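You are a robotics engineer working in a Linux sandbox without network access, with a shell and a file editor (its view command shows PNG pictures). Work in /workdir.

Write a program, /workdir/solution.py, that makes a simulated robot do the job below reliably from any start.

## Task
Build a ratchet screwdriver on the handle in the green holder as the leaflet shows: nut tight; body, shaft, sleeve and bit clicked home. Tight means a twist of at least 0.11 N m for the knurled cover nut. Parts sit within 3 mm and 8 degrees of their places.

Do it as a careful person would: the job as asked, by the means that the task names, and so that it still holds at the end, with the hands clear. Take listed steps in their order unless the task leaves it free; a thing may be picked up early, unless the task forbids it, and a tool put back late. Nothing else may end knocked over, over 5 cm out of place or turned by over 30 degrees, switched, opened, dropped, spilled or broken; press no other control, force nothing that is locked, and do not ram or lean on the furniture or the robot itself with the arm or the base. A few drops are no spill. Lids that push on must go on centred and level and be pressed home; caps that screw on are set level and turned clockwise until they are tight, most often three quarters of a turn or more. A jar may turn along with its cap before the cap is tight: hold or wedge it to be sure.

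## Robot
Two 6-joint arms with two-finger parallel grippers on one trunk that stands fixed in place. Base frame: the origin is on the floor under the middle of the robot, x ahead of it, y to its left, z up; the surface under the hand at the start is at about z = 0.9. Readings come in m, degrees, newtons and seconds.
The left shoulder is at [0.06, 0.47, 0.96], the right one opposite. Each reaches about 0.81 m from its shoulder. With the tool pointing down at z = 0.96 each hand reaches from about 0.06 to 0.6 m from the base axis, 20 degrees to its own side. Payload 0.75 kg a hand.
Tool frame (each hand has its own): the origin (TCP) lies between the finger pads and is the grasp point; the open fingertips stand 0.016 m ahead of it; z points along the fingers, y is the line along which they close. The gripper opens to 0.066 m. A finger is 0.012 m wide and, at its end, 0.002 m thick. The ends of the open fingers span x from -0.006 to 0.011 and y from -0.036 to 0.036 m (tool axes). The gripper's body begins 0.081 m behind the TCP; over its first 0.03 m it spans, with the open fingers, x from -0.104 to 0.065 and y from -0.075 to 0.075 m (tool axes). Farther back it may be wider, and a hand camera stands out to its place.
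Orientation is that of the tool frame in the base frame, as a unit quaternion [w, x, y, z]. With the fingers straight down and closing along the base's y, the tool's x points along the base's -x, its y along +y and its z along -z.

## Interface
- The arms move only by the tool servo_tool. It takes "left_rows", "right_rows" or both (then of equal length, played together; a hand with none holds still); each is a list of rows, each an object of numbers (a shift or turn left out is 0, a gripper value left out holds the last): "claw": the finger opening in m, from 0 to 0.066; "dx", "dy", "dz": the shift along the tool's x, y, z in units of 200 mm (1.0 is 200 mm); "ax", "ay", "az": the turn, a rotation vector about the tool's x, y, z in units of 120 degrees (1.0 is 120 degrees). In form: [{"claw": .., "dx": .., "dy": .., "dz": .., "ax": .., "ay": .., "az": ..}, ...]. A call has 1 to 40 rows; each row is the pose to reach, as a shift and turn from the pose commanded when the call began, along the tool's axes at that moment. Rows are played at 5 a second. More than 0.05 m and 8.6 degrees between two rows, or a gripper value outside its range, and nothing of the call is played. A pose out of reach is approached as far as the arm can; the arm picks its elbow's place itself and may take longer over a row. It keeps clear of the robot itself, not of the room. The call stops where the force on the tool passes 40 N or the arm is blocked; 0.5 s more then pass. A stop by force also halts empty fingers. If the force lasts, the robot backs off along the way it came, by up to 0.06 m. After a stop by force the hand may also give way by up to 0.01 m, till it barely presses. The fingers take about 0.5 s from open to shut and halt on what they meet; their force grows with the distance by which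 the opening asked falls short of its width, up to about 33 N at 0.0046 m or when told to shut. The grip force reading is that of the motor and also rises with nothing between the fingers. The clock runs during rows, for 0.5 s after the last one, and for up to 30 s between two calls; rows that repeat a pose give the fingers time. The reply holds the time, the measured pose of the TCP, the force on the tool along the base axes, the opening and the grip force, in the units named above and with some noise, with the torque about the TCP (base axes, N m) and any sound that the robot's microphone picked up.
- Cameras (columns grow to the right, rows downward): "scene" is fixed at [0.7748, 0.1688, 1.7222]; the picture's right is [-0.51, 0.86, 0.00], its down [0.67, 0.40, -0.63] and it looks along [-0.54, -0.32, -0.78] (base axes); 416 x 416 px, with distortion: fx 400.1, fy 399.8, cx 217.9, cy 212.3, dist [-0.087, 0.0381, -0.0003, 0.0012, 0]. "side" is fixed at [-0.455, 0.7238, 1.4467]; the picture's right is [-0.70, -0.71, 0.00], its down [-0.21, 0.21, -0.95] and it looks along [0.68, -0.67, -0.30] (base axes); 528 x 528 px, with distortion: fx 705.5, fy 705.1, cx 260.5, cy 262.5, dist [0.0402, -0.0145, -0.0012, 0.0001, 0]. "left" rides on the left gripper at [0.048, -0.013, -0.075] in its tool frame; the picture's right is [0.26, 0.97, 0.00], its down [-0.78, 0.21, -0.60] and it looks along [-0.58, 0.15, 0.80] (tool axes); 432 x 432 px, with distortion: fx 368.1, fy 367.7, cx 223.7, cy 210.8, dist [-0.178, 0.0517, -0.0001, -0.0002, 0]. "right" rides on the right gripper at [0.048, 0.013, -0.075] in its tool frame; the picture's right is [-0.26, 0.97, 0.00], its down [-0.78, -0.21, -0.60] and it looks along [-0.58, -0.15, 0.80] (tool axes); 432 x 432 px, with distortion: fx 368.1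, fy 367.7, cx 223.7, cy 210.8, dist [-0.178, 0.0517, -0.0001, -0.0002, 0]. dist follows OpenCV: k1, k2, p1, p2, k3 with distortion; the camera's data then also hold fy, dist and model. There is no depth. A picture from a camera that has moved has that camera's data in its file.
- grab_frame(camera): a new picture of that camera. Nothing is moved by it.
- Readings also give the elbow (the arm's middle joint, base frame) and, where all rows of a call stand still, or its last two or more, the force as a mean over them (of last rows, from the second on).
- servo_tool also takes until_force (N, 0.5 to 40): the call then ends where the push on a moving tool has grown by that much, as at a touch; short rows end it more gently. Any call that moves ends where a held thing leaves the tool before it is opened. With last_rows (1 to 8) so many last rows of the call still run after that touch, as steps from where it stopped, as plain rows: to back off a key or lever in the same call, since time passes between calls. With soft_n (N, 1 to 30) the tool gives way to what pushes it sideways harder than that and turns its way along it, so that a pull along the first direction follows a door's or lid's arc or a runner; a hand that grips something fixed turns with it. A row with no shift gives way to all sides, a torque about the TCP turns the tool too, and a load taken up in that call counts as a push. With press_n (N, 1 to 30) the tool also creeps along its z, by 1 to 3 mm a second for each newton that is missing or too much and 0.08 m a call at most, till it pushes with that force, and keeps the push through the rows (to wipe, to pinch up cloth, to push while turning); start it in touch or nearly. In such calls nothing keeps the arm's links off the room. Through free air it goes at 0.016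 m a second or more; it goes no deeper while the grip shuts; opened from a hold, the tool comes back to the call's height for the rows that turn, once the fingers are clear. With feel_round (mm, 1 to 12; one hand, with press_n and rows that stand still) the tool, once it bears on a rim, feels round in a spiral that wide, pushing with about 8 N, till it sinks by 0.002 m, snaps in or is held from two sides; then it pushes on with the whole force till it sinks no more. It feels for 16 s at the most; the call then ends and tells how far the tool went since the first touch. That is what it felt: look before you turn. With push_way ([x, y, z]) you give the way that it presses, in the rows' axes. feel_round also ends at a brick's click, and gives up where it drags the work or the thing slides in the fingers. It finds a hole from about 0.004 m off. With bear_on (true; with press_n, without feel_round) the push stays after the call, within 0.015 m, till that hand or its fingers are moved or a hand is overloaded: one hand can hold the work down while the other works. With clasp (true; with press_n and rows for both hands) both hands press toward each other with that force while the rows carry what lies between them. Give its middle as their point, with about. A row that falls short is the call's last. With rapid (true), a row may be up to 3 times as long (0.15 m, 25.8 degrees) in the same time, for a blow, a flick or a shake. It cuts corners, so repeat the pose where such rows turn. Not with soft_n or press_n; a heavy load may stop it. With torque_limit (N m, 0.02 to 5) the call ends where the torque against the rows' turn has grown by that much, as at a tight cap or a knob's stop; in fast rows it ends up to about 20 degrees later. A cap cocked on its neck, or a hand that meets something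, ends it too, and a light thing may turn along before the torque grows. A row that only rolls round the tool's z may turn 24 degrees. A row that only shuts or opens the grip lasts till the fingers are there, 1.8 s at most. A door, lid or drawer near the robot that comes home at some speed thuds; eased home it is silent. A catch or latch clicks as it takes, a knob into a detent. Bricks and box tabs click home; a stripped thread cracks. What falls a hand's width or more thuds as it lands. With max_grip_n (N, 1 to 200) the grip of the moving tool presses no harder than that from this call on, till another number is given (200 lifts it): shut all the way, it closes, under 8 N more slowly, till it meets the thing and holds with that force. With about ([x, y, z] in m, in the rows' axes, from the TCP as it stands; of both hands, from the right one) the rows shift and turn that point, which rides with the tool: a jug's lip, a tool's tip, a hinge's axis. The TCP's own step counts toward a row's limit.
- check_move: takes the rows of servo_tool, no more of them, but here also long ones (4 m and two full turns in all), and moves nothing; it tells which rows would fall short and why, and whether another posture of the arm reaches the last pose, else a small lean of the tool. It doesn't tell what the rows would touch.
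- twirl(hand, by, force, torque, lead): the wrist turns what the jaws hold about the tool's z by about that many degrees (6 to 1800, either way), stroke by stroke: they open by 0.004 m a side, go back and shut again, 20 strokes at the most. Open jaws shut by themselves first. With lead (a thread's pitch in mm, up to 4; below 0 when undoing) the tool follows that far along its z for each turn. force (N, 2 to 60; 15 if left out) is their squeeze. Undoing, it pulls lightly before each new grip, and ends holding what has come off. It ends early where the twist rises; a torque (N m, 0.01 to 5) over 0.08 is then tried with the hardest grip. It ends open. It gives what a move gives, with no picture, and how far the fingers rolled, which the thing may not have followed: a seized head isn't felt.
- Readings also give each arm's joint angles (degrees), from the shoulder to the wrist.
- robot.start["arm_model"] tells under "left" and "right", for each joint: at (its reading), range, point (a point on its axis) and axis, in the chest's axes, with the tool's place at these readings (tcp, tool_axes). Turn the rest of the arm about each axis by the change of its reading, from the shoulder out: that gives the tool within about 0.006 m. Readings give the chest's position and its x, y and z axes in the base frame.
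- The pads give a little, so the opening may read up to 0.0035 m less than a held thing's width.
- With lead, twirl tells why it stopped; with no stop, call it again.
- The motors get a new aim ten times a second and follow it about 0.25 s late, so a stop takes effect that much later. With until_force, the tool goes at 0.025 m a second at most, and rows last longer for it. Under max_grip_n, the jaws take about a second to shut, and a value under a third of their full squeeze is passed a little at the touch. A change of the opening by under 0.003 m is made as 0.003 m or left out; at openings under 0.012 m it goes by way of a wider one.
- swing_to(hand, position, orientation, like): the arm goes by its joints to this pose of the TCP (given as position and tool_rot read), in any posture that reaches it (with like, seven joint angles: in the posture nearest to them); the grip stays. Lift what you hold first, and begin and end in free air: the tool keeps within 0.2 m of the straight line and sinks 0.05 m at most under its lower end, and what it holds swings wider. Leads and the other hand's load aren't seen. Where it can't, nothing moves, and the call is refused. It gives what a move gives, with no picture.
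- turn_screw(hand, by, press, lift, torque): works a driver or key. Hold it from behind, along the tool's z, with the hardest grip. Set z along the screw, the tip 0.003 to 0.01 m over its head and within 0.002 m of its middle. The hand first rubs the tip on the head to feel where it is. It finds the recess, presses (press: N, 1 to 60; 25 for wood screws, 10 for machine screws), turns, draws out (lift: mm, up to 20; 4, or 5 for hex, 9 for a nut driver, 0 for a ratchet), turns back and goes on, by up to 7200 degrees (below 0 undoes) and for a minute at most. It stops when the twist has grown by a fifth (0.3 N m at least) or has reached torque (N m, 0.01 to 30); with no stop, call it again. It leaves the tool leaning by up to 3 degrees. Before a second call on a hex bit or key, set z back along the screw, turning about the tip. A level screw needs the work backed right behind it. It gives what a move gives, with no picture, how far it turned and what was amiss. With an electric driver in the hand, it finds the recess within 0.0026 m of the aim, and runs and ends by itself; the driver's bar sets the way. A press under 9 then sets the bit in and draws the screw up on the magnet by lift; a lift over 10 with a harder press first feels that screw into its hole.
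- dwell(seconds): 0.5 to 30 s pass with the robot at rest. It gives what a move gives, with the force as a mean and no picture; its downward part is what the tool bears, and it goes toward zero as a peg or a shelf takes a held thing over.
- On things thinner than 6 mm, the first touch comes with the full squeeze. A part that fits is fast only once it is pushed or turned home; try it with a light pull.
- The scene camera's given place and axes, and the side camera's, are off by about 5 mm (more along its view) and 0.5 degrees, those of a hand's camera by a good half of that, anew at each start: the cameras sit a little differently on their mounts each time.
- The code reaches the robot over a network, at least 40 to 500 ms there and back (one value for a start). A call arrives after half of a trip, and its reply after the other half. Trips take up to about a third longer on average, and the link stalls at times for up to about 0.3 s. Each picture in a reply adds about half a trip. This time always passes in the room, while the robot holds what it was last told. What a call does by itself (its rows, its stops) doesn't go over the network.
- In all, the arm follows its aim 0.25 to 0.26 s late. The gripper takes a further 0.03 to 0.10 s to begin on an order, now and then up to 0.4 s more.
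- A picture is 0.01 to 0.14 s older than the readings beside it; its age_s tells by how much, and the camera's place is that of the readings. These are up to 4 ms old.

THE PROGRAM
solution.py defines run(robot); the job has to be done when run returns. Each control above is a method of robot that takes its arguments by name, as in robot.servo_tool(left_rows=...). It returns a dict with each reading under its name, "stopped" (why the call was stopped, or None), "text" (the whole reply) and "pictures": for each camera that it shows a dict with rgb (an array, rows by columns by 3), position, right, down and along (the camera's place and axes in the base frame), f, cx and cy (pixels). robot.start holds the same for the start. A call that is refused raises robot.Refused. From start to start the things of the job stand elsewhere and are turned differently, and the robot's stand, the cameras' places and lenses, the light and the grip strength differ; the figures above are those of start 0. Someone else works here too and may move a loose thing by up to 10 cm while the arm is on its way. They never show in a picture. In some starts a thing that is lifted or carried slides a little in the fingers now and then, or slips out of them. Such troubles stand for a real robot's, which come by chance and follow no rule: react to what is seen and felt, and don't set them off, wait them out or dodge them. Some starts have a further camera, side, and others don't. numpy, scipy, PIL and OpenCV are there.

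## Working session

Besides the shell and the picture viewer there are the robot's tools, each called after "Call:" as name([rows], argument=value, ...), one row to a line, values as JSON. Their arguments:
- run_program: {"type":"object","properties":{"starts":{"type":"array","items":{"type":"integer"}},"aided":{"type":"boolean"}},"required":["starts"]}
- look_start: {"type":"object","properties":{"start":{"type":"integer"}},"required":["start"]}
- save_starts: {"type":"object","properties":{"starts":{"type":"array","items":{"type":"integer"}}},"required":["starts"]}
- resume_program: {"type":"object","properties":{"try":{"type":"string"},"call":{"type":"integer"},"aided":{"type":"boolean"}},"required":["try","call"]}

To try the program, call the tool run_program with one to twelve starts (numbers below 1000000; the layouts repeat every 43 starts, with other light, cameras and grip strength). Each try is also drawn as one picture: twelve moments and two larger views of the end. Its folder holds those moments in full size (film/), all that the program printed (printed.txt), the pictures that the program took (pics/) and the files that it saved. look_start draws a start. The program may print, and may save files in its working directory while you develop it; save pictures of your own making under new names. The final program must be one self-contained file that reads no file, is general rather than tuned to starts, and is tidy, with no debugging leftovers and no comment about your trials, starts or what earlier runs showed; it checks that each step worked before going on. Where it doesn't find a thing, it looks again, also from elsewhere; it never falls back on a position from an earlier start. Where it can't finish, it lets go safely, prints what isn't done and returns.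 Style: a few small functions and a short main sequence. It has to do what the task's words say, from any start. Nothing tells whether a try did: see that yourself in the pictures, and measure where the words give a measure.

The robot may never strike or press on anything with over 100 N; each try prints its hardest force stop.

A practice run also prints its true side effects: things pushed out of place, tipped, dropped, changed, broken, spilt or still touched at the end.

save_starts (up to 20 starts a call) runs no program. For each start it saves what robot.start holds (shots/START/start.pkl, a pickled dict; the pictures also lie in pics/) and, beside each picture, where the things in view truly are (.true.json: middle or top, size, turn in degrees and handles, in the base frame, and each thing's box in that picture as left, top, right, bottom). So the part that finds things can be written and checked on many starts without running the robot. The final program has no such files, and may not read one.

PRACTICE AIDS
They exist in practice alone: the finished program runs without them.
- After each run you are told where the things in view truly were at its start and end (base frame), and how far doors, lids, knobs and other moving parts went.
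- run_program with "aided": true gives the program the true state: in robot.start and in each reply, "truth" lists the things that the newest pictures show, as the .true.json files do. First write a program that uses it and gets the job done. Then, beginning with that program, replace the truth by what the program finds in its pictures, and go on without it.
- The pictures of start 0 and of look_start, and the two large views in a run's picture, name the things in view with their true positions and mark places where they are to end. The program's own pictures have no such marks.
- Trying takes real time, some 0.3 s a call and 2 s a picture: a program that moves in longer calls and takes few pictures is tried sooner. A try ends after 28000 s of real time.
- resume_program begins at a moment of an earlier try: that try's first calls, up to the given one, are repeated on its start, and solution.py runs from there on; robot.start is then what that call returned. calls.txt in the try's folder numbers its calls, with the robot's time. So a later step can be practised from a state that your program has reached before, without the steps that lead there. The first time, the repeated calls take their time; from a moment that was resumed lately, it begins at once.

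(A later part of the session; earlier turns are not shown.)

View /tmp/a.png

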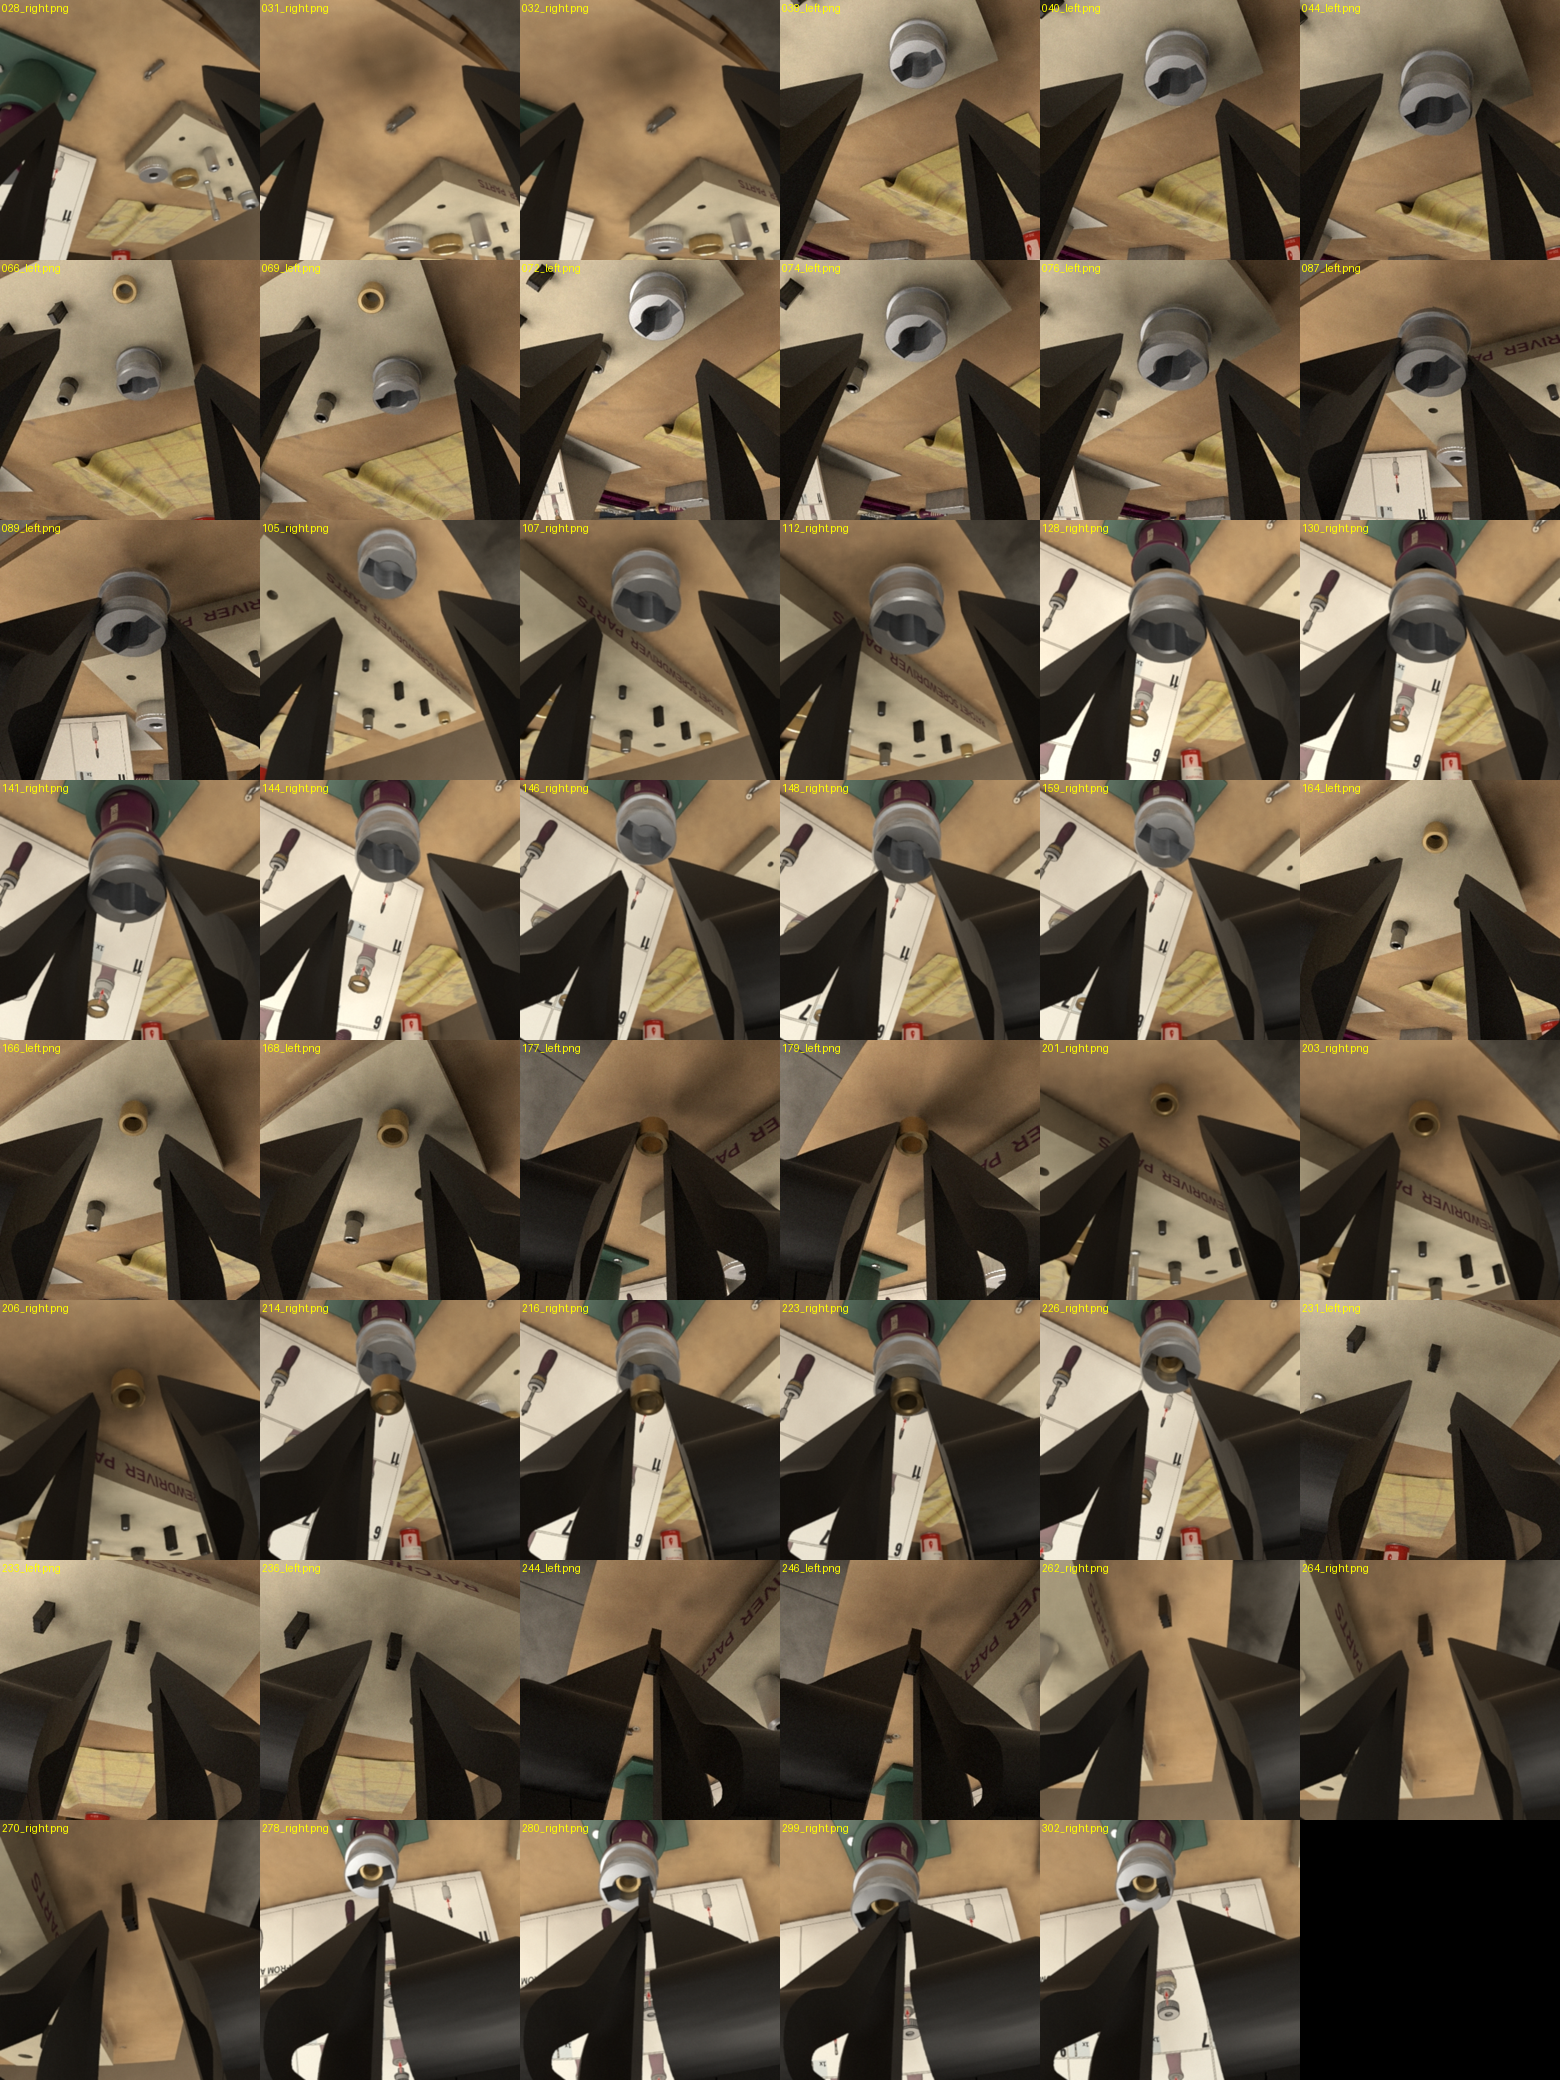

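View /tmp/b.png

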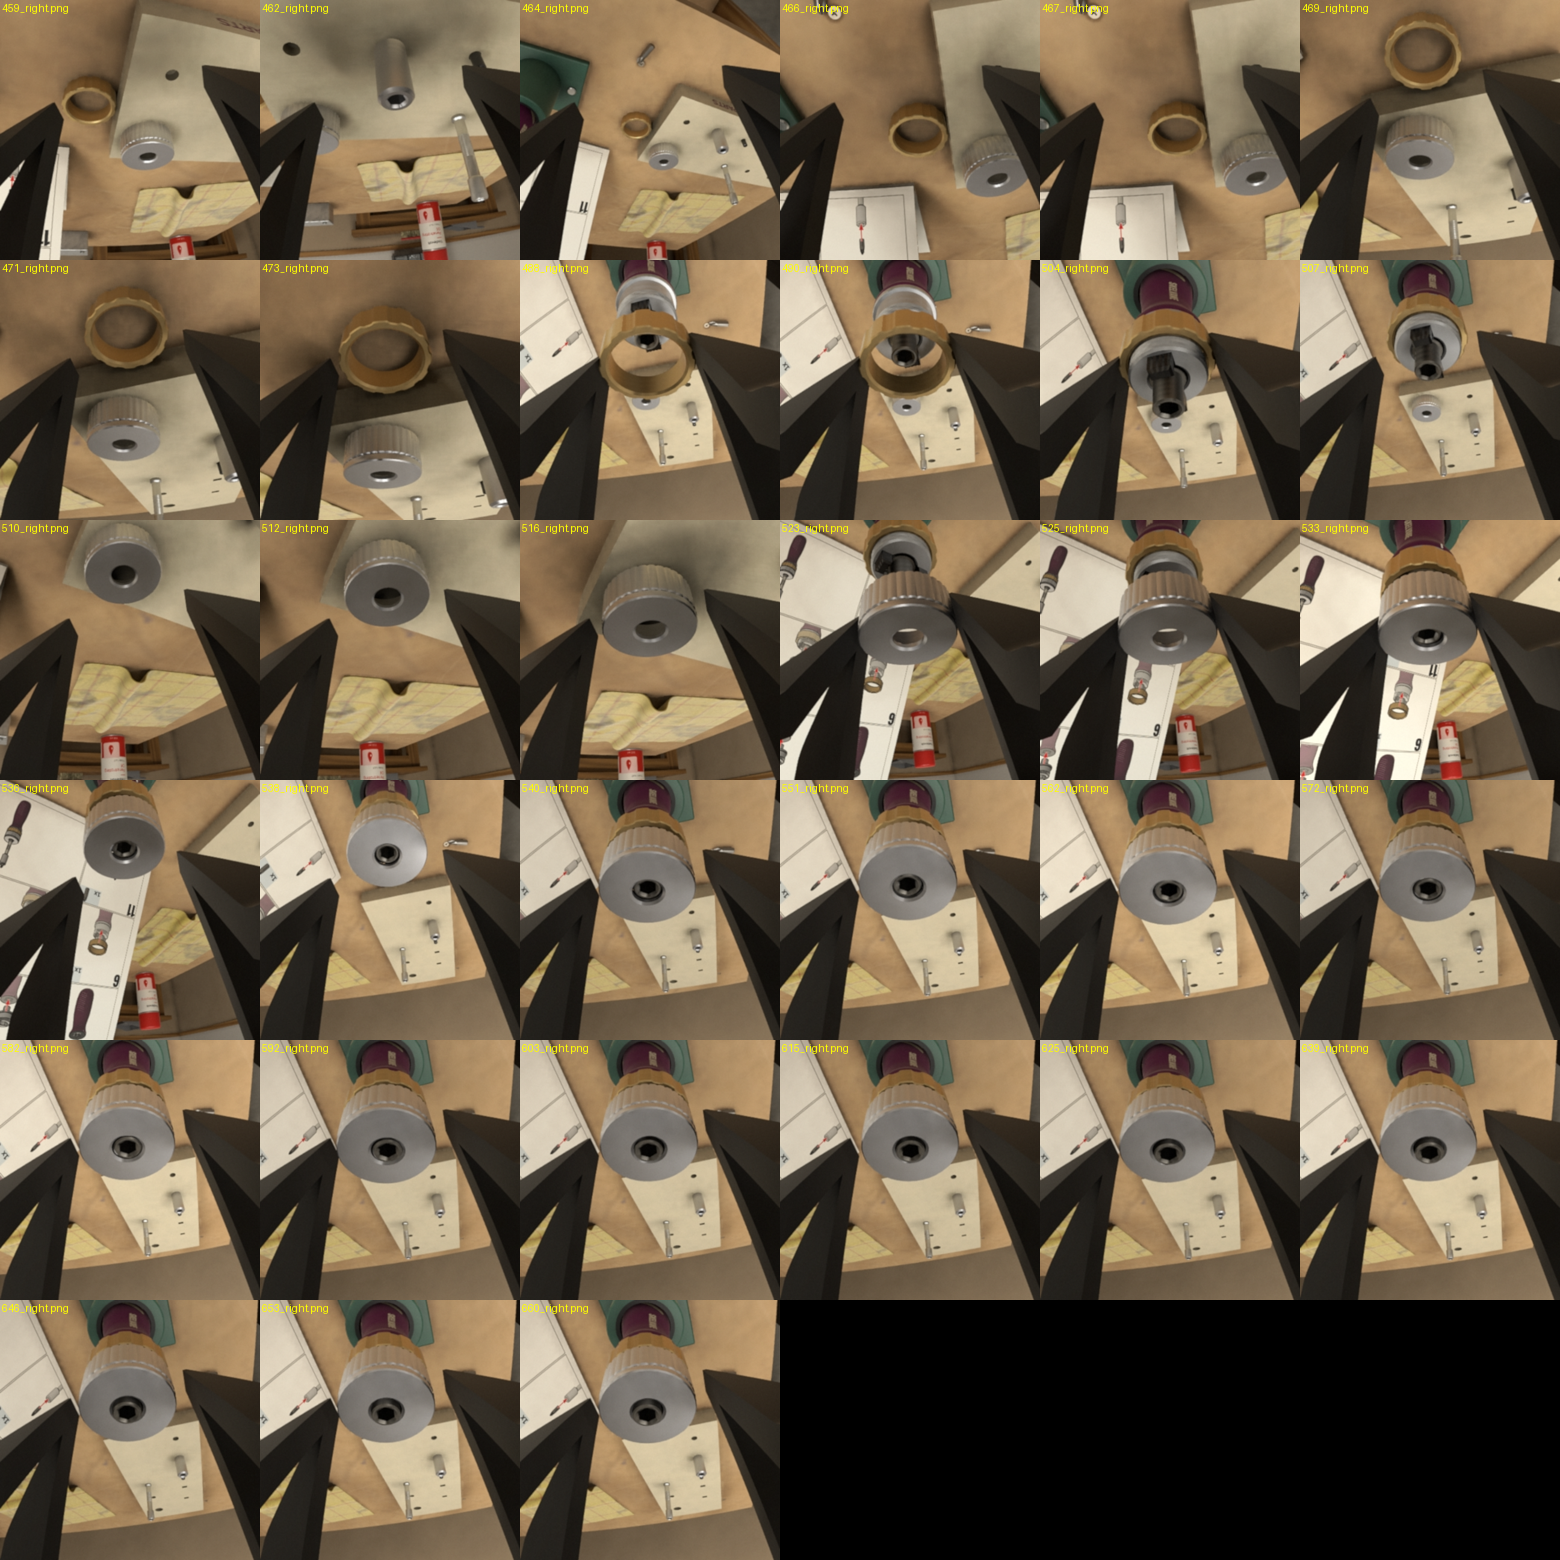

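View /tmp/c.png

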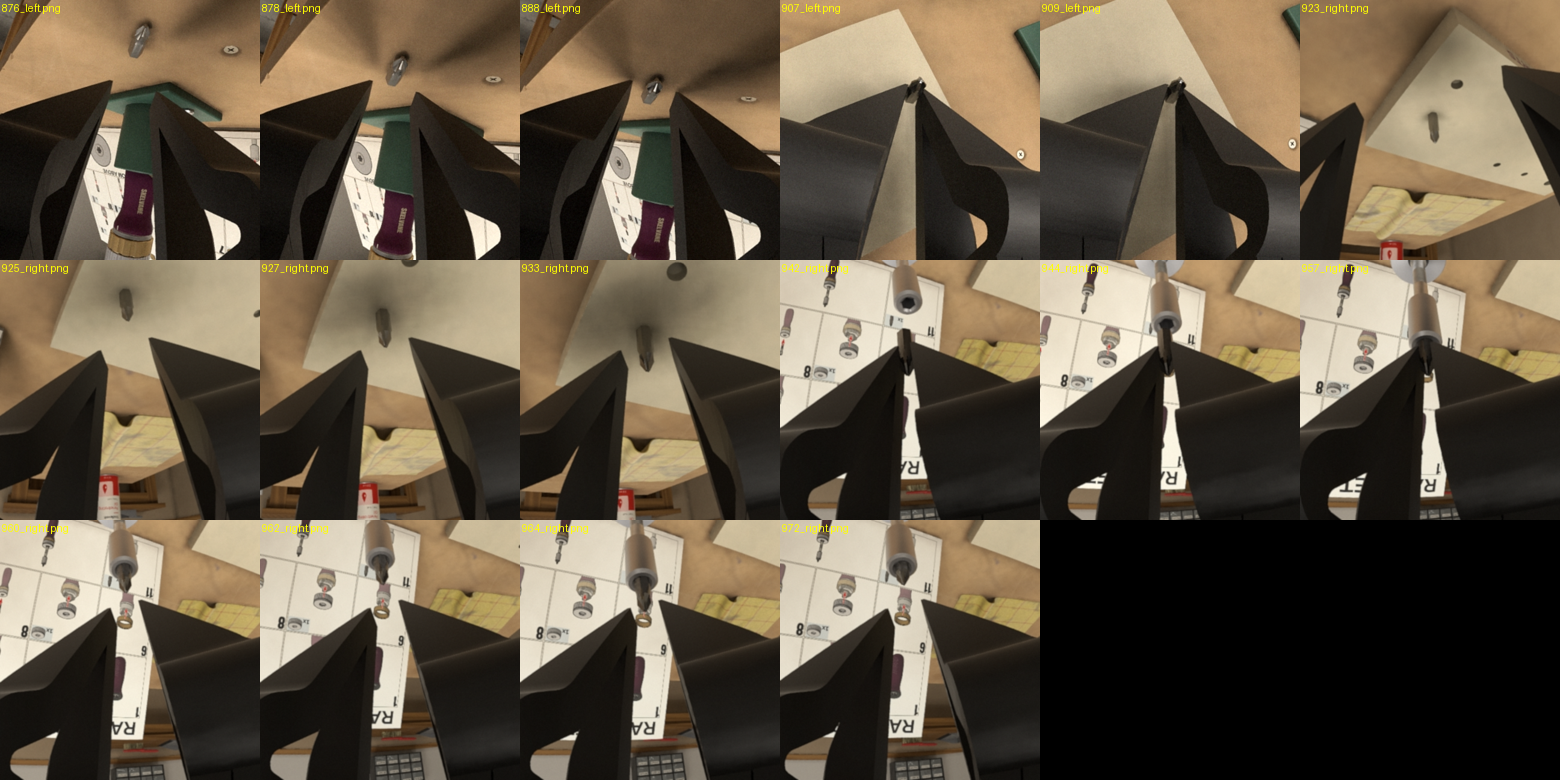

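```bash
cd /workdir; python3 -m py_compile solution.py && echo ok; grep -n -i -E "open\(|truth|pickle|imwrite|\.save\(|debug|start [0-9]|trial" solution.py; cmp solution.py runs/061_start148/solution.py && echo "same as tried"; for s in $(seq 137 148); do echo "== $s"; cat runs/061_start$s/printed.txt; echo; done
```

```text
ok
same as tried
== 137

== 138

== 139
the bit is not to be seen
the hands find no way to take the bit to its place

== 140

== 141

== 142

== 143
the fingers have missed the bit
the shaft is not where it was

== 144
the bush is not where it was

== 145

== 146

== 147
stopped in row 8 (left hand): the held thing left the tool; the commanded pose is now the measured one
stopped in row 10 (right hand): the held thing left the tool; the commanded pose is now the measured one

== 148
```

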